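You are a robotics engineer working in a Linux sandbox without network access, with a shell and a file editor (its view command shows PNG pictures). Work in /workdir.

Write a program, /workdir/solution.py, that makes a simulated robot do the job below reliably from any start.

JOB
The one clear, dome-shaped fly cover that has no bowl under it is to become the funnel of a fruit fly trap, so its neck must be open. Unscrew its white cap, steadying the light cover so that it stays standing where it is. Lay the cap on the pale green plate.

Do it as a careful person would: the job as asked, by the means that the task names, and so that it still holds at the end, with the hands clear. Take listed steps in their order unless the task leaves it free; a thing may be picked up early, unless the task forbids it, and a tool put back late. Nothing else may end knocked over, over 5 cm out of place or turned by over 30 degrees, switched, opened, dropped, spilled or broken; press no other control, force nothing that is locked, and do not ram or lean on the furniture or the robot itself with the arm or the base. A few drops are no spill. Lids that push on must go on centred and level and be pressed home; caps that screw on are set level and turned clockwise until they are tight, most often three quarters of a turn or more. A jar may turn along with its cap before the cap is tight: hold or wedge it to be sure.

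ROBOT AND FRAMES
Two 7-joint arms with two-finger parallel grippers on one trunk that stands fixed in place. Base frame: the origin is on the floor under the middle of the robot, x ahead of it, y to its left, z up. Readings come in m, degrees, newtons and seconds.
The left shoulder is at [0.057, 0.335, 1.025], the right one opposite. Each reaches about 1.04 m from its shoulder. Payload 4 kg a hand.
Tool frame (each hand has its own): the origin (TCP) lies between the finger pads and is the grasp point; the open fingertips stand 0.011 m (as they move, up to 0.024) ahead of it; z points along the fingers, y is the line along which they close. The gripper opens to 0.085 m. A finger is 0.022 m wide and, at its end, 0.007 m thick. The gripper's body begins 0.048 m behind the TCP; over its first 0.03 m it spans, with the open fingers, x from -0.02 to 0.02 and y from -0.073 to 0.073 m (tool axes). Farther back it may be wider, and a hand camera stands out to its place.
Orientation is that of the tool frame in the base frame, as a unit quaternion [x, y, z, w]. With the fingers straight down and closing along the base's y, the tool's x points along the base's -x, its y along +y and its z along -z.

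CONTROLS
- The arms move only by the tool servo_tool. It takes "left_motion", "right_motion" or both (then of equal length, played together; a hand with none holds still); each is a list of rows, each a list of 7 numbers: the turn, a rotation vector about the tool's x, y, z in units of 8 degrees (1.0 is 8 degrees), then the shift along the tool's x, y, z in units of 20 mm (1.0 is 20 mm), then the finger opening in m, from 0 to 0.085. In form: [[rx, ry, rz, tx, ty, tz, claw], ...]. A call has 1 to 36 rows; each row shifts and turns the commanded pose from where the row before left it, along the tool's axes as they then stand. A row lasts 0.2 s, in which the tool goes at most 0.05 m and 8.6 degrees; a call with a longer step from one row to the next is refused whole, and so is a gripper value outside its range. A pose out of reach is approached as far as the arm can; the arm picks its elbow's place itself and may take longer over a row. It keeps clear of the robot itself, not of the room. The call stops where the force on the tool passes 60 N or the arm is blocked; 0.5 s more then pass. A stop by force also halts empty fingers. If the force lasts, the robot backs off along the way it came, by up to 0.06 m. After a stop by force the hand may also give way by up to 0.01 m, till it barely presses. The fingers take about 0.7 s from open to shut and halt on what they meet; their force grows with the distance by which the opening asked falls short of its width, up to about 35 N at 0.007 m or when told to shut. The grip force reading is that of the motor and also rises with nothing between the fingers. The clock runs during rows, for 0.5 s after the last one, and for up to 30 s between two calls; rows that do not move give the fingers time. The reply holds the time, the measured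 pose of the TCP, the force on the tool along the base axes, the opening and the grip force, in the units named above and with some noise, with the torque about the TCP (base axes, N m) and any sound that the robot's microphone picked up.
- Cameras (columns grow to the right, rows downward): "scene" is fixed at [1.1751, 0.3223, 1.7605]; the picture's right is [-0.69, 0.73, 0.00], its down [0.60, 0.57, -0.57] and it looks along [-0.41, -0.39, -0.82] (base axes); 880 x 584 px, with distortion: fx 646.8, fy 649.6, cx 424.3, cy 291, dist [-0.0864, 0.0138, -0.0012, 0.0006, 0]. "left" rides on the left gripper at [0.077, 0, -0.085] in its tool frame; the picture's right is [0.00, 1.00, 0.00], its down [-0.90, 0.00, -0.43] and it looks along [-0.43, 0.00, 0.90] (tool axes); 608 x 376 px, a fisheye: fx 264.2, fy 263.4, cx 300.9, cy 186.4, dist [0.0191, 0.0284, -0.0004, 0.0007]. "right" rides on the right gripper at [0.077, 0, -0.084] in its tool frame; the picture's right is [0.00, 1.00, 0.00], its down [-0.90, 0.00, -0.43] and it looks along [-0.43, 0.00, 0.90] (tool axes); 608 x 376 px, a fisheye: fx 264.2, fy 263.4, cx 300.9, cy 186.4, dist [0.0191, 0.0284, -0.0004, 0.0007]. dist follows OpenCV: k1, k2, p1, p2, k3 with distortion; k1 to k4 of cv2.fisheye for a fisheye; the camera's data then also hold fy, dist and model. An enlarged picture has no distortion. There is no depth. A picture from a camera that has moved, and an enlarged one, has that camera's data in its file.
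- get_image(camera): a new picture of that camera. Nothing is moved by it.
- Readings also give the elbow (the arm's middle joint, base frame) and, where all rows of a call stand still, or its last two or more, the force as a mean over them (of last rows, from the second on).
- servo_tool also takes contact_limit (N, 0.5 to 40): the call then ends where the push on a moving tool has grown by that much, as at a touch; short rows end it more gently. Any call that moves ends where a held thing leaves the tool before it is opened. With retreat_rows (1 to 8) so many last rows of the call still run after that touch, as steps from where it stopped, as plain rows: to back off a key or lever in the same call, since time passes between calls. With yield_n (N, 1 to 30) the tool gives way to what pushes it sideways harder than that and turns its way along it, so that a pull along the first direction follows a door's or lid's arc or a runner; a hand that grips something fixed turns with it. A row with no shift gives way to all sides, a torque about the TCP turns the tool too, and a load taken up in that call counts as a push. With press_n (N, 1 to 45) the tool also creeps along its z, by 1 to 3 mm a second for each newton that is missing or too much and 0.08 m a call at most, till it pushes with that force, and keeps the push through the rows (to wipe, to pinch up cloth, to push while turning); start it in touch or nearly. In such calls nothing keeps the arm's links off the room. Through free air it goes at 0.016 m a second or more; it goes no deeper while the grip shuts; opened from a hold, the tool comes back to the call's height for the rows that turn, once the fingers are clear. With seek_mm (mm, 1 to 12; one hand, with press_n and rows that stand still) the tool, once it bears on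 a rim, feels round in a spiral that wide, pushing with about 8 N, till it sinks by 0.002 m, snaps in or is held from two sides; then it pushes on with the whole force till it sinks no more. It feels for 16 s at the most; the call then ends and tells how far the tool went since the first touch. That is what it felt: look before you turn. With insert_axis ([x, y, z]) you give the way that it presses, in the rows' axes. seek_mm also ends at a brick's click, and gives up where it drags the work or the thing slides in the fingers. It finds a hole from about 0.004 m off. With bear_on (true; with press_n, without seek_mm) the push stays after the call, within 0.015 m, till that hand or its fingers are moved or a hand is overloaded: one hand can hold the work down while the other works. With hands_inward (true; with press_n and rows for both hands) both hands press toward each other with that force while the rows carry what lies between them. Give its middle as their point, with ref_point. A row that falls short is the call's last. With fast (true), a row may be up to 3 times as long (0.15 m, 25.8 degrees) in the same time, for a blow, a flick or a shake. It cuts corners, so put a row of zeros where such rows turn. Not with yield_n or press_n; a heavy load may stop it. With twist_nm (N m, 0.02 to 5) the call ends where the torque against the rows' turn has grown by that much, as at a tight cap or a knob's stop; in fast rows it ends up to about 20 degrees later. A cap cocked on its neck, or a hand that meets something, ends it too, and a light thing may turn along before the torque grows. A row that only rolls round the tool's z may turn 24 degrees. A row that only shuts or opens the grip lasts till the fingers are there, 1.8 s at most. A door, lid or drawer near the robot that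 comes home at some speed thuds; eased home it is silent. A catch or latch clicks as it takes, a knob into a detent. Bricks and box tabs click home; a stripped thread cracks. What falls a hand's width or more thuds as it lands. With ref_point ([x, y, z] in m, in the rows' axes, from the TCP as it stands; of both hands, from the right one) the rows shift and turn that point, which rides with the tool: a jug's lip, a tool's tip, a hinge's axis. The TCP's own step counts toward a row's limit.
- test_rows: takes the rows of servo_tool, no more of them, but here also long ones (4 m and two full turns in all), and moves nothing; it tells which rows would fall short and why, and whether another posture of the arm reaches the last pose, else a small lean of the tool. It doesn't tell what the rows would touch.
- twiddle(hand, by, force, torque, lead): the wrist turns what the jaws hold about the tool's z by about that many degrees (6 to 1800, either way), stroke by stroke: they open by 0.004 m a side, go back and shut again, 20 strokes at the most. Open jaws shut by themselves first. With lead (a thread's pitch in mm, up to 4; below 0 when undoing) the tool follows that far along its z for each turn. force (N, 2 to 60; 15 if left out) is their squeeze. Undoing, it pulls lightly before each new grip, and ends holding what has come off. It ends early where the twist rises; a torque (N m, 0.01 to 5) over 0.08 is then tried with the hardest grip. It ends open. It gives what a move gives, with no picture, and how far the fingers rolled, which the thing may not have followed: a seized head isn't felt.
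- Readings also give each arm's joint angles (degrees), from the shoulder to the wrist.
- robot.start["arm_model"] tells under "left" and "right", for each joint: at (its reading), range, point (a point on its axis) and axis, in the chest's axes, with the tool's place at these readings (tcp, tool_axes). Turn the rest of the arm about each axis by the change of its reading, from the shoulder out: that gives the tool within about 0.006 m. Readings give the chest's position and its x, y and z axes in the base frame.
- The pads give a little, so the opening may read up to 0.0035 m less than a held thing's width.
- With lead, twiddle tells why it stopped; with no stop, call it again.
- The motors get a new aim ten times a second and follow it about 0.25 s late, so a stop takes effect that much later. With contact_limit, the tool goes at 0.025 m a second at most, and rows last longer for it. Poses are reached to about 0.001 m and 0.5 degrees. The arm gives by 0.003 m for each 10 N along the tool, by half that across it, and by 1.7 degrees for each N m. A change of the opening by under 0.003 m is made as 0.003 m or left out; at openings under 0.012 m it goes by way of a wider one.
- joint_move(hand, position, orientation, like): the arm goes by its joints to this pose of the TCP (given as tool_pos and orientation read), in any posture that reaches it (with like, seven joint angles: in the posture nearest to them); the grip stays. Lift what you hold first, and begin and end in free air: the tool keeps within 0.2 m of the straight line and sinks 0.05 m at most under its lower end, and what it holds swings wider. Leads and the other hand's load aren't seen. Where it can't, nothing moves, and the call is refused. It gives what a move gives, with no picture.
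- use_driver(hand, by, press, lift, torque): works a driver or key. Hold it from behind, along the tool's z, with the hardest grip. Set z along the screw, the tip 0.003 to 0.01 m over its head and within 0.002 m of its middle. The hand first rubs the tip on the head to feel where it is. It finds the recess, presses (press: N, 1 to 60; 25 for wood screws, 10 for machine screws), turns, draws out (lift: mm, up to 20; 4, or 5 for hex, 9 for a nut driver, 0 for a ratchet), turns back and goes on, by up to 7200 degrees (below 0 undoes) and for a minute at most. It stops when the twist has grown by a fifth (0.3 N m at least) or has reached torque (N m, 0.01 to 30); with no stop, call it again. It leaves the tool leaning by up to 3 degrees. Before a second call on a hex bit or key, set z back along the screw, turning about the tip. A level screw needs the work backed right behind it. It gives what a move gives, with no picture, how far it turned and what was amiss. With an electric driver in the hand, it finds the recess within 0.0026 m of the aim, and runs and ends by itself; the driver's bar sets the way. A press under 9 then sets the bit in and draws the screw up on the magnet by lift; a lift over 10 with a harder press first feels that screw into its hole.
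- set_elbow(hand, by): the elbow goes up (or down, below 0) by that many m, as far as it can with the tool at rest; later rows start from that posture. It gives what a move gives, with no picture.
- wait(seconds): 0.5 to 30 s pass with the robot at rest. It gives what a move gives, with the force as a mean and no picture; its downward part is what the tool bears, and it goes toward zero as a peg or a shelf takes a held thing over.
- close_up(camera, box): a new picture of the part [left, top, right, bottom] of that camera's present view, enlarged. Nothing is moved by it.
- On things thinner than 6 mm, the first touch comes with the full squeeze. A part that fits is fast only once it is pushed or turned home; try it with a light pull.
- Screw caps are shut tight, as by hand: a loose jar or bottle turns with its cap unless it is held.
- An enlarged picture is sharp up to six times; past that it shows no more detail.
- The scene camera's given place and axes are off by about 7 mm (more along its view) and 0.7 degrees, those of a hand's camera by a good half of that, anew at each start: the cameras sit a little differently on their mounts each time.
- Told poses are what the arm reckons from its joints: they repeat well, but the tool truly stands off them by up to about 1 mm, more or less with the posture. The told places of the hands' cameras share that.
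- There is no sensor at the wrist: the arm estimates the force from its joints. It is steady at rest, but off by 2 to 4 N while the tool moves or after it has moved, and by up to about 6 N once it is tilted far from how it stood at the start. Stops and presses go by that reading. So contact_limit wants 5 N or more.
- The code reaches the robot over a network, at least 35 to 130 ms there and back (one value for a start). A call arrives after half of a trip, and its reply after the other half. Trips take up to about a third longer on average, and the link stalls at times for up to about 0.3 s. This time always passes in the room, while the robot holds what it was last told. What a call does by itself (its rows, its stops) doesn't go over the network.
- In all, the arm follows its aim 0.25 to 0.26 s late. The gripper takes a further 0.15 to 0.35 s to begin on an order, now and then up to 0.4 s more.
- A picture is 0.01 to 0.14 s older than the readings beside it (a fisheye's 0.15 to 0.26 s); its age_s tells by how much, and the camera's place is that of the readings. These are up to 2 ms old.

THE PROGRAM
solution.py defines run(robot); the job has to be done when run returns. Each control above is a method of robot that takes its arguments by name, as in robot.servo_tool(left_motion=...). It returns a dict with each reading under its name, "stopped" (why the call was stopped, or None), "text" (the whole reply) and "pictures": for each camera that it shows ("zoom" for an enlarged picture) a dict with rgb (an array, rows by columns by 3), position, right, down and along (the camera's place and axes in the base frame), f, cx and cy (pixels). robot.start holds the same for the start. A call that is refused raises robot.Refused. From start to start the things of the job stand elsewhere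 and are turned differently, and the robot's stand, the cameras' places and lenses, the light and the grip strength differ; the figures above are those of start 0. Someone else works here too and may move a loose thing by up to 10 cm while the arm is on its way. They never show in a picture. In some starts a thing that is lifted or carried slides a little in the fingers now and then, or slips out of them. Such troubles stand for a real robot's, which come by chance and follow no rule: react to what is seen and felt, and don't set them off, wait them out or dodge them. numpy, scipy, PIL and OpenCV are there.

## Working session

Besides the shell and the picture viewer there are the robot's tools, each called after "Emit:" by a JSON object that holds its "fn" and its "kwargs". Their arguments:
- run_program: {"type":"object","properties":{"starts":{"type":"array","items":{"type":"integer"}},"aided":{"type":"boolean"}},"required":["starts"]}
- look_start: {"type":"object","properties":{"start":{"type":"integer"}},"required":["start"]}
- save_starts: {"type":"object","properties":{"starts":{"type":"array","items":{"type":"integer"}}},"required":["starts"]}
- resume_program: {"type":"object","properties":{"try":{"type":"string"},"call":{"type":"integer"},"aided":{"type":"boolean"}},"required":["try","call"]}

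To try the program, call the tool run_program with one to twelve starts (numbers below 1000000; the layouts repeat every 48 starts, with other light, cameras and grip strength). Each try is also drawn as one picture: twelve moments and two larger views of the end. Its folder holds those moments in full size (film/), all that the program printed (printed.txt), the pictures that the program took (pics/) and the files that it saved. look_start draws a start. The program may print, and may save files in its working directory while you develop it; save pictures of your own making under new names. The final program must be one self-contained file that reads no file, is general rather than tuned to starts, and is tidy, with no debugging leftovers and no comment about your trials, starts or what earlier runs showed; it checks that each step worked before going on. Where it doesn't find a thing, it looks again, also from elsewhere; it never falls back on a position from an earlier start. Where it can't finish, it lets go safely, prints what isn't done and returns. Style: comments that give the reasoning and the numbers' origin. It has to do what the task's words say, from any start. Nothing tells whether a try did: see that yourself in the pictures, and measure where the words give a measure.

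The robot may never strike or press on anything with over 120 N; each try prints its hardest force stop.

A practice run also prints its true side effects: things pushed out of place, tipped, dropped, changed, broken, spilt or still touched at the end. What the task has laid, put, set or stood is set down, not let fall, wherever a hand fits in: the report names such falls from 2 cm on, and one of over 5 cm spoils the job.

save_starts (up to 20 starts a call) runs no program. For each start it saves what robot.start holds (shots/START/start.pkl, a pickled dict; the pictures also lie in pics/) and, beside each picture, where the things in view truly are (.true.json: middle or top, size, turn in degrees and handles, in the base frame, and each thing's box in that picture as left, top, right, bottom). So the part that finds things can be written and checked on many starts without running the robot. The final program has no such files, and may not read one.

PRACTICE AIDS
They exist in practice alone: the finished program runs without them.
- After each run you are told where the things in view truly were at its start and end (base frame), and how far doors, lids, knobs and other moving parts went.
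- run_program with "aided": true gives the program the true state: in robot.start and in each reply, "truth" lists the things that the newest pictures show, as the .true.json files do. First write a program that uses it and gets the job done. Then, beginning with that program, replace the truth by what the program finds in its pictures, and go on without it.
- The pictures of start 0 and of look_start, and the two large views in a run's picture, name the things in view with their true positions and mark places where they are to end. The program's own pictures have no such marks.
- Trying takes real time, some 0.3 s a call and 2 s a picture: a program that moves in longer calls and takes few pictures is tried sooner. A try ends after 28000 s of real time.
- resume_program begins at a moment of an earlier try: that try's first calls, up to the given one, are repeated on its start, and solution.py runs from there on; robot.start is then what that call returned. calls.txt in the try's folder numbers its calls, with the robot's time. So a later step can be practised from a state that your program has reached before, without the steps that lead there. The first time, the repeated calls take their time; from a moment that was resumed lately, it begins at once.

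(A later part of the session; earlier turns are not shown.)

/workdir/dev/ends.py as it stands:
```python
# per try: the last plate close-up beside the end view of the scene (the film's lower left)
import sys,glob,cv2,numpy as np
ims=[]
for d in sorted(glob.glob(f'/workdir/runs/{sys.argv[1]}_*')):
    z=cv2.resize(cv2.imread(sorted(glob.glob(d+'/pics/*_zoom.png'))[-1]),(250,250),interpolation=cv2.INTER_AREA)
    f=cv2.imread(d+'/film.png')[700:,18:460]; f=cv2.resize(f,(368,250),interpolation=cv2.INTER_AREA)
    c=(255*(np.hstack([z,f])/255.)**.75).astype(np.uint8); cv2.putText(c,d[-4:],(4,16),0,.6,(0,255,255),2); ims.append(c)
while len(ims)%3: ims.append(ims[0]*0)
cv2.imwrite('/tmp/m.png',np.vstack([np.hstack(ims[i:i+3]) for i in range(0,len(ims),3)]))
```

View /tmp/m.png

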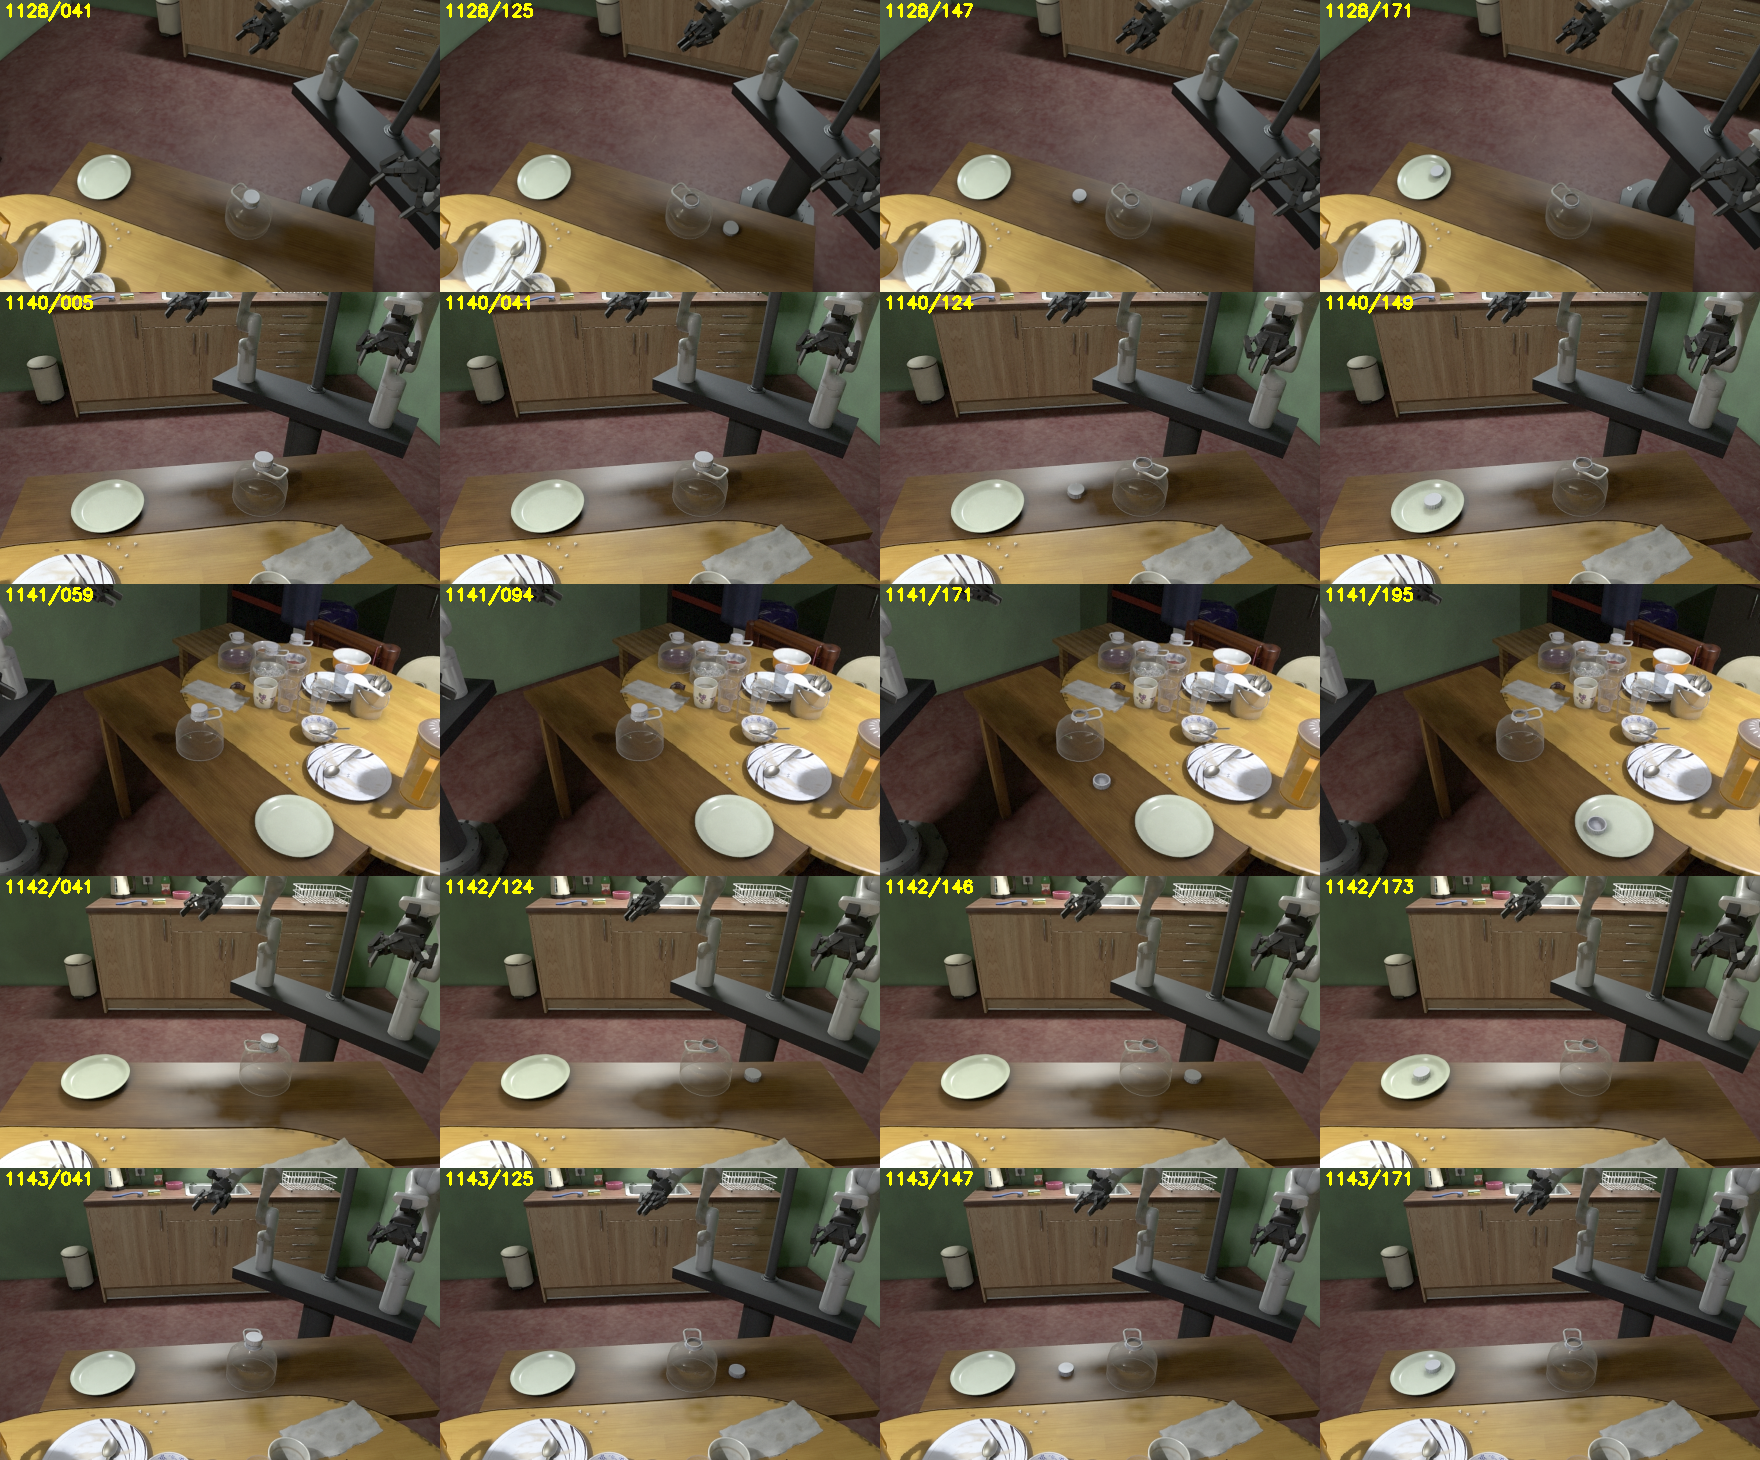

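Emit:
{"fn": "run_program", "kwargs": {"starts": [1150,1151,1152,1153,1154,1155,1156,1157,1158,1159,1160,1161]}}

```text
start 1150: the program ran to its end; ended at 271 s after 152 calls; force stops 0; side effects: none; picture: runs/032_start1150/film.png
truly, at the start (base frame, m): dip bowl cover middle [0.767, 0.121, 0.823], turned -40.0 degrees; green side plate middle [1.178, -0.263, 0.761], turned 56.0 degrees; dip bowl cover cap middle [0.767, 0.121, 0.892], turned -40.0 degrees
truly, at the end (base frame, m): dip bowl cover middle [0.767, 0.12, 0.823], turned -39.0 degrees; green side plate middle [1.178, -0.263, 0.761], turned 56.0 degrees
Done: the cover stands with its neck open, and its cap lies on the plate.

start 1151: the program ran to its end; ended at 231 s after 130 calls; force stops 0; side effects: none; picture: runs/032_start1151/film.png
truly, at the start (base frame, m): dip bowl cover middle [0.794, -0.097, 0.823], turned -88.0 degrees; green side plate middle [1.054, -0.268, 0.761], turned -154.0 degrees
truly, at the end (base frame, m): dip bowl cover middle [0.792, -0.097, 0.823], turned -86.0 degrees; green side plate middle [1.054, -0.268, 0.761], turned -154.0 degrees
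Done: the cover stands with its neck open, and its cap lies on the plate.

start 1152: the program ran to its end; ended at 235 s after 140 calls; force stops 0; side effects: none; picture: runs/032_start1152/film.png
truly, at the start (base frame, m): dip bowl cover middle [0.936, 0.078, 0.823], turned -148.0 degrees; green side plate middle [1.085, -0.232, 0.761], turned -113.0 degrees
truly, at the end (base frame, m): dip bowl cover middle [0.936, 0.08, 0.823], turned -146.0 degrees; green side plate middle [1.085, -0.232, 0.761], turned -113.0 degrees
Done: the cover stands with its neck open, and its cap lies on the plate.

start 1153: the program ran to its end; ended at 254 s after 128 calls; force stops 0; side effects: none; picture: runs/032_start1153/film.png
truly, at the start (base frame, m): dip bowl cover middle [0.96, -0.116, 0.823], turned 37.0 degrees; green side plate middle [1.179, -0.306, 0.761], turned -141.0 degrees
truly, at the end (base frame, m): dip bowl cover middle [0.959, -0.116, 0.823], turned 36.0 degrees; green side plate middle [1.179, -0.306, 0.761], turned -141.0 degrees
Done: the cover stands with its neck open, and its cap lies on the plate.

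start 1154: the program ran to its end; ended at 212 s after 116 calls; force stops 0; side effects: none; picture: runs/032_start1154/film.png
truly, at the start (base frame, m): dip bowl cover middle [0.869, -0.097, 0.823], turned 146.0 degrees; green side plate middle [1.107, -0.28, 0.761], turned -116.0 degrees
truly, at the end (base frame, m): dip bowl cover middle [0.872, -0.094, 0.823], turned 149.0 degrees; green side plate middle [1.107, -0.28, 0.761], turned -116.0 degrees
Done: the cover stands with its neck open, and its cap lies on the plate.

start 1155: the program ran to its end; ended at 242 s after 134 calls; force stops 0; side effects: none; picture: runs/032_start1155/film.png
truly, at the start (base frame, m): dip bowl cover middle [0.771, 0.125, 0.823], turned -86.0 degrees; green side plate middle [1.112, -0.194, 0.761], turned 5.0 degrees; dip bowl cover cap middle [0.771, 0.125, 0.892], turned -86.0 degrees
truly, at the end (base frame, m): dip bowl cover middle [0.77, 0.125, 0.823], turned -85.0 degrees; green side plate middle [1.112, -0.194, 0.761], turned 5.0 degrees
Done: the cover stands with its neck open, and its cap lies on the plate.

start 1156: the program ran to its end; ended at 194 s after 110 calls; force stops 0; side effects: none; picture: runs/032_start1156/film.png
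truly, at the start (base frame, m): dip bowl cover middle [0.793, -0.039, 0.823], turned 17.0 degrees; green side plate middle [1.132, -0.434, 0.761], turned -50.0 degrees; dip bowl cover cap middle [0.793, -0.039, 0.892], turned 17.0 degrees
truly, at the end (base frame, m): dip bowl cover middle [0.794, -0.039, 0.823], turned 18.0 degrees; green side plate middle [1.132, -0.434, 0.761], turned -50.0 degrees
Done: the cover stands with its neck open, and its cap lies on the plate.

start 1157: the program ran to its end; ended at 230 s after 132 calls; force stops 0; side effects: none; picture: runs/032_start1157/film.png
truly, at the start (base frame, m): dip bowl cover middle [0.79, 0.052, 0.823], turned -109.0 degrees; green side plate middle [1.088, -0.315, 0.761], turned 8.0 degrees; dip bowl cover cap middle [0.79, 0.052, 0.892], turned -109.0 degrees
truly, at the end (base frame, m): dip bowl cover middle [0.79, 0.051, 0.823], turned -109.0 degrees; green side plate middle [1.088, -0.315, 0.761], turned 8.0 degrees
Done: the cover stands with its neck open, and its cap lies on the plate.

start 1158: the program ran to its end; ended at 227 s after 130 calls; force stops 0; side effects: none; picture: runs/032_start1158/film.png
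truly, at the start (base frame, m): dip bowl cover middle [0.855, -0.044, 0.823], turned -37.0 degrees; green side plate middle [1.093, -0.323, 0.761], turned 130.0 degrees
truly, at the end (base frame, m): dip bowl cover middle [0.855, -0.045, 0.823], turned -36.0 degrees; green side plate middle [1.093, -0.323, 0.761], turned 130.0 degrees
Done: the cover stands with its neck open, and its cap lies on the plate.

start 1159: the program ran to its end; ended at 191 s after 110 calls; force stops 0; side effects: none; picture: runs/032_start1159/film.png
truly, at the start (base frame, m): dip bowl cover middle [0.847, -0.113, 0.823], turned 161.0 degrees; green side plate middle [1.018, -0.302, 0.761], turned 67.0 degrees
truly, at the end (base frame, m): dip bowl cover middle [0.847, -0.111, 0.823], turned 162.0 degrees; green side plate middle [1.018, -0.302, 0.761], turned 67.0 degrees
Done: the cover stands with its neck open, and its cap lies on the plate.

start 1160: the program ran to its end; ended at 239 s after 129 calls; force stops 0; side effects: none; picture: runs/032_start1160/film.png
truly, at the start (base frame, m): dip bowl cover middle [0.81, 0.117, 0.823], turned 166.0 degrees; green side plate middle [1.077, -0.241, 0.761], turned 84.0 degrees; dip bowl cover cap middle [0.81, 0.117, 0.892], turned 166.0 degrees
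truly, at the end (base frame, m): dip bowl cover middle [0.811, 0.121, 0.823], turned 170.0 degrees; green side plate middle [1.077, -0.241, 0.761], turned 83.0 degrees
Trouble: the cap has slipped out of the fingers.
Done: the cover stands with its neck open, and its cap lies on the plate.

start 1161: the program ran to its end; ended at 214 s after 128 calls; force stops 0; side effects: none; picture: runs/032_start1161/film.png
truly, at the start (base frame, m): dip bowl cover middle [0.727, 0.18, 0.823], turned -120.0 degrees; green side plate middle [1.06, -0.216, 0.761], turned -38.0 degrees; dip bowl cover cap middle [0.727, 0.18, 0.892], turned -120.0 degrees
truly, at the end (base frame, m): dip bowl cover middle [0.726, 0.18, 0.823], turned -119.0 degrees; green side plate middle [1.06, -0.216, 0.761], turned -38.0 degrees
Done: the cover stands with its neck open, and its cap lies on the plate.
```

```bash
cd /workdir && python dev/ends.py 032 && python - <<'E'
import glob,cv2,numpy as np
fs=sorted(glob.glob('runs/032_start1160/pics/*_scene.png'))[-3:]
row=np.hstack([(255*(cv2.resize(cv2.imread(f),(618,410),interpolation=cv2.INTER_AREA)/255.)**.75).astype(np.uint8) for f in fs])
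cv2.imwrite('/tmp/m.png',np.vstack([cv2.imread('/tmp/m.png'),row]))
E
md5sum solution.py runs/029_start1114/solution.py runs/032_start1161/solution.py; grep -l "slipped" runs/029_*/printed.txt runs/03[012]_*/printed.txt; cat runs/029_*/printed.txt runs/03[012]_*/printed.txt | sort | uniq -c; grep -n -i "trial\|start [0-9]\|earlier run\|debug\|imwrite\|\.pkl\|truth" solution.py; grep -n "^import\|^from" solution.py
```

```text
33f969d05088909ded8c7dfbae08b42c  solution.py
33f969d05088909ded8c7dfbae08b42c  runs/029_start1114/solution.py
33f969d05088909ded8c7dfbae08b42c  runs/032_start1161/solution.py
runs/030_start1128/printed.txt
runs/031_start1140/printed.txt
runs/031_start1141/printed.txt
runs/031_start1142/printed.txt
runs/031_start1143/printed.txt
runs/032_start1160/printed.txt
     48 Done: the cover stands with its neck open, and its cap lies on the plate.
      6 Trouble: the cap has slipped out of the fingers.
16:from types import SimpleNamespace
18:import cv2
19:import numpy as np
20:from scipy import ndimage
21:from scipy.optimize import least_squares
22:from scipy.spatial.distance import cdist
23:from scipy.spatial.transform import Rotation
```

View /tmp/m.png

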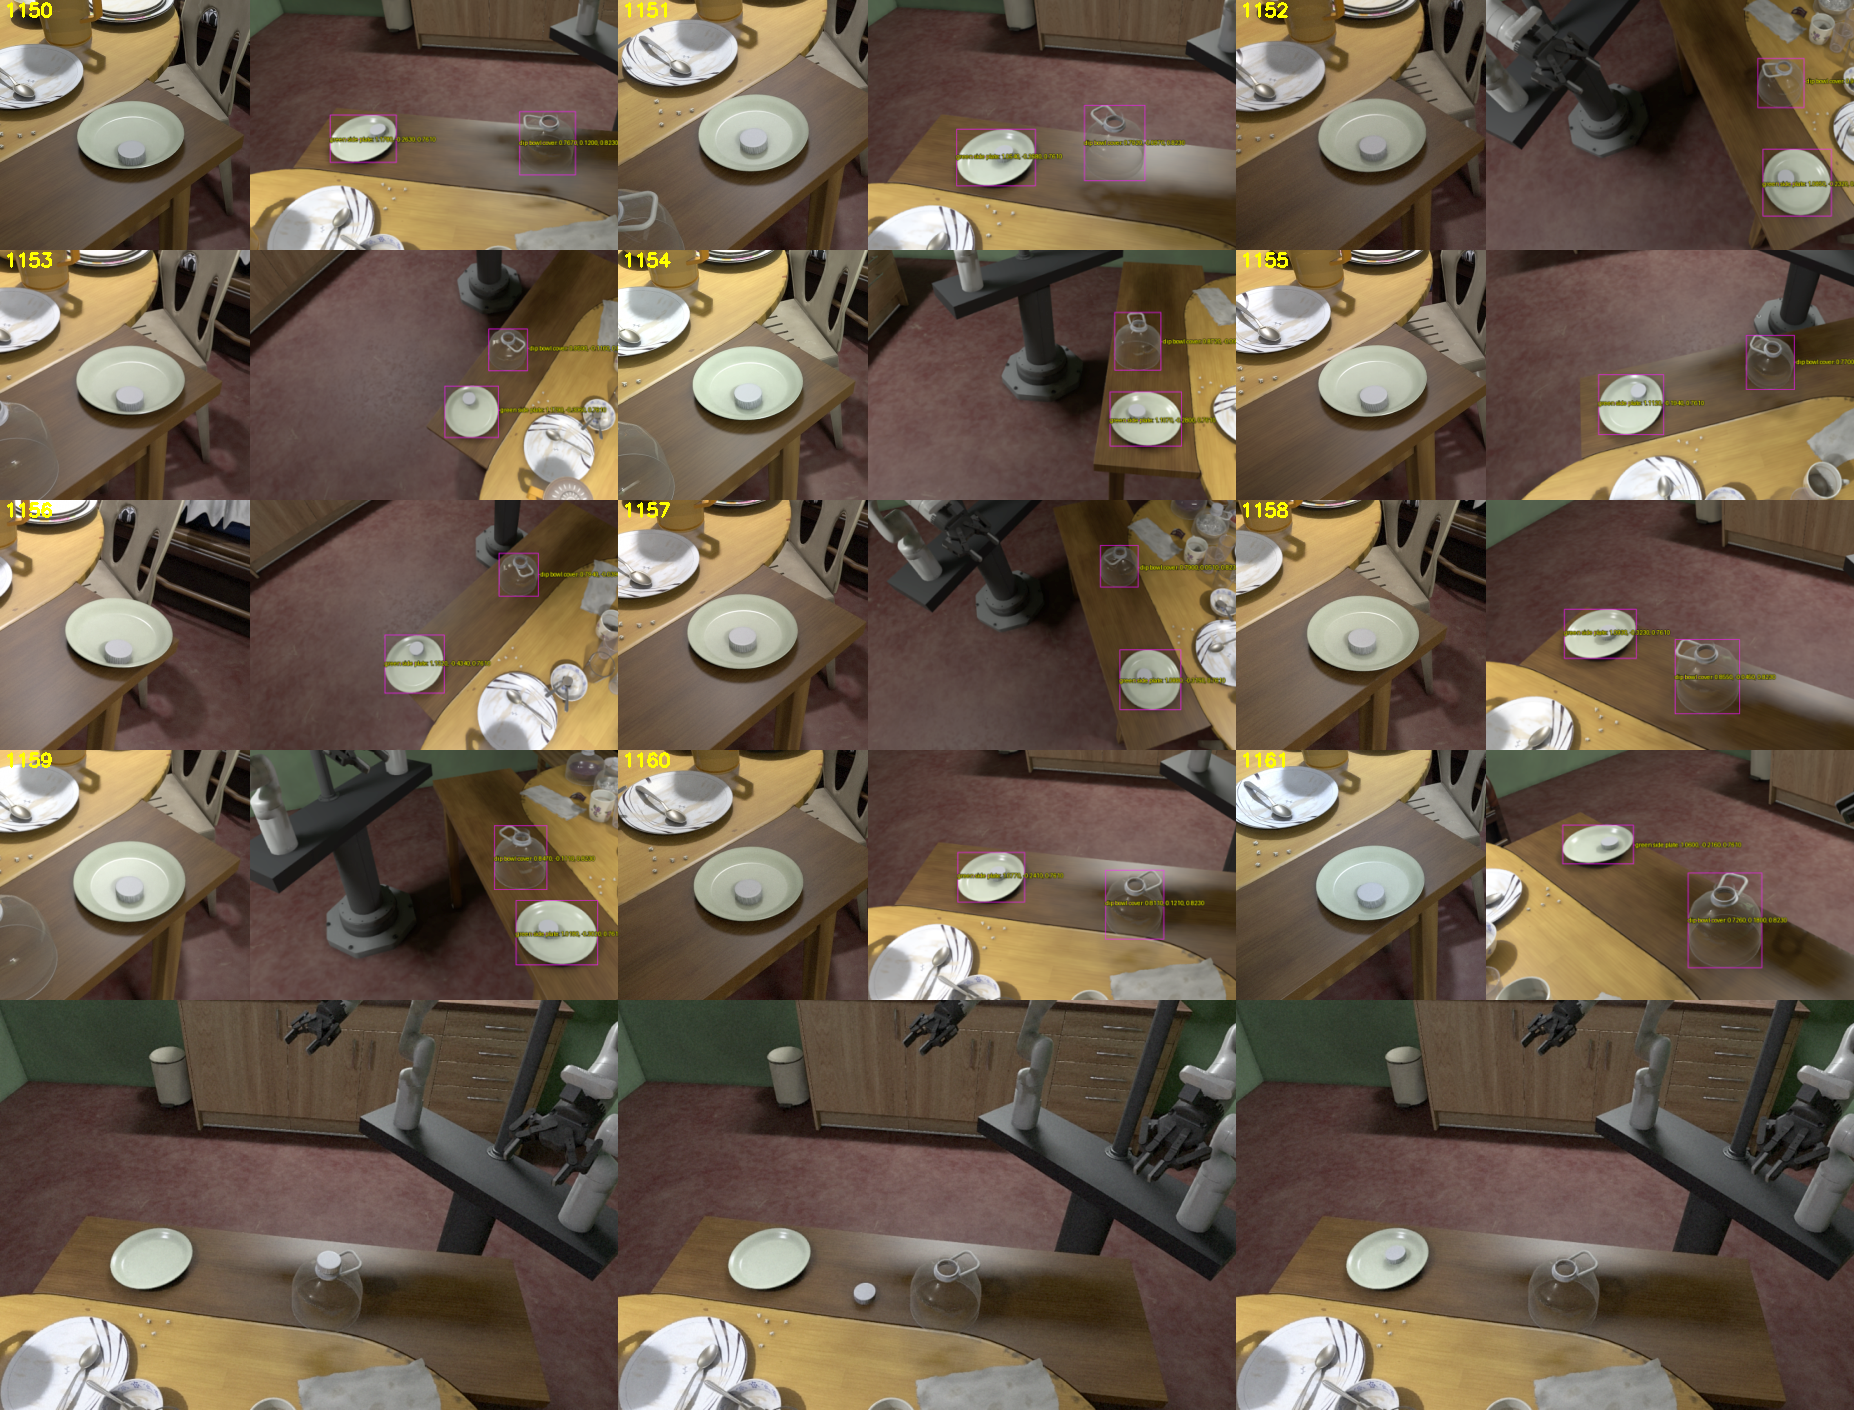

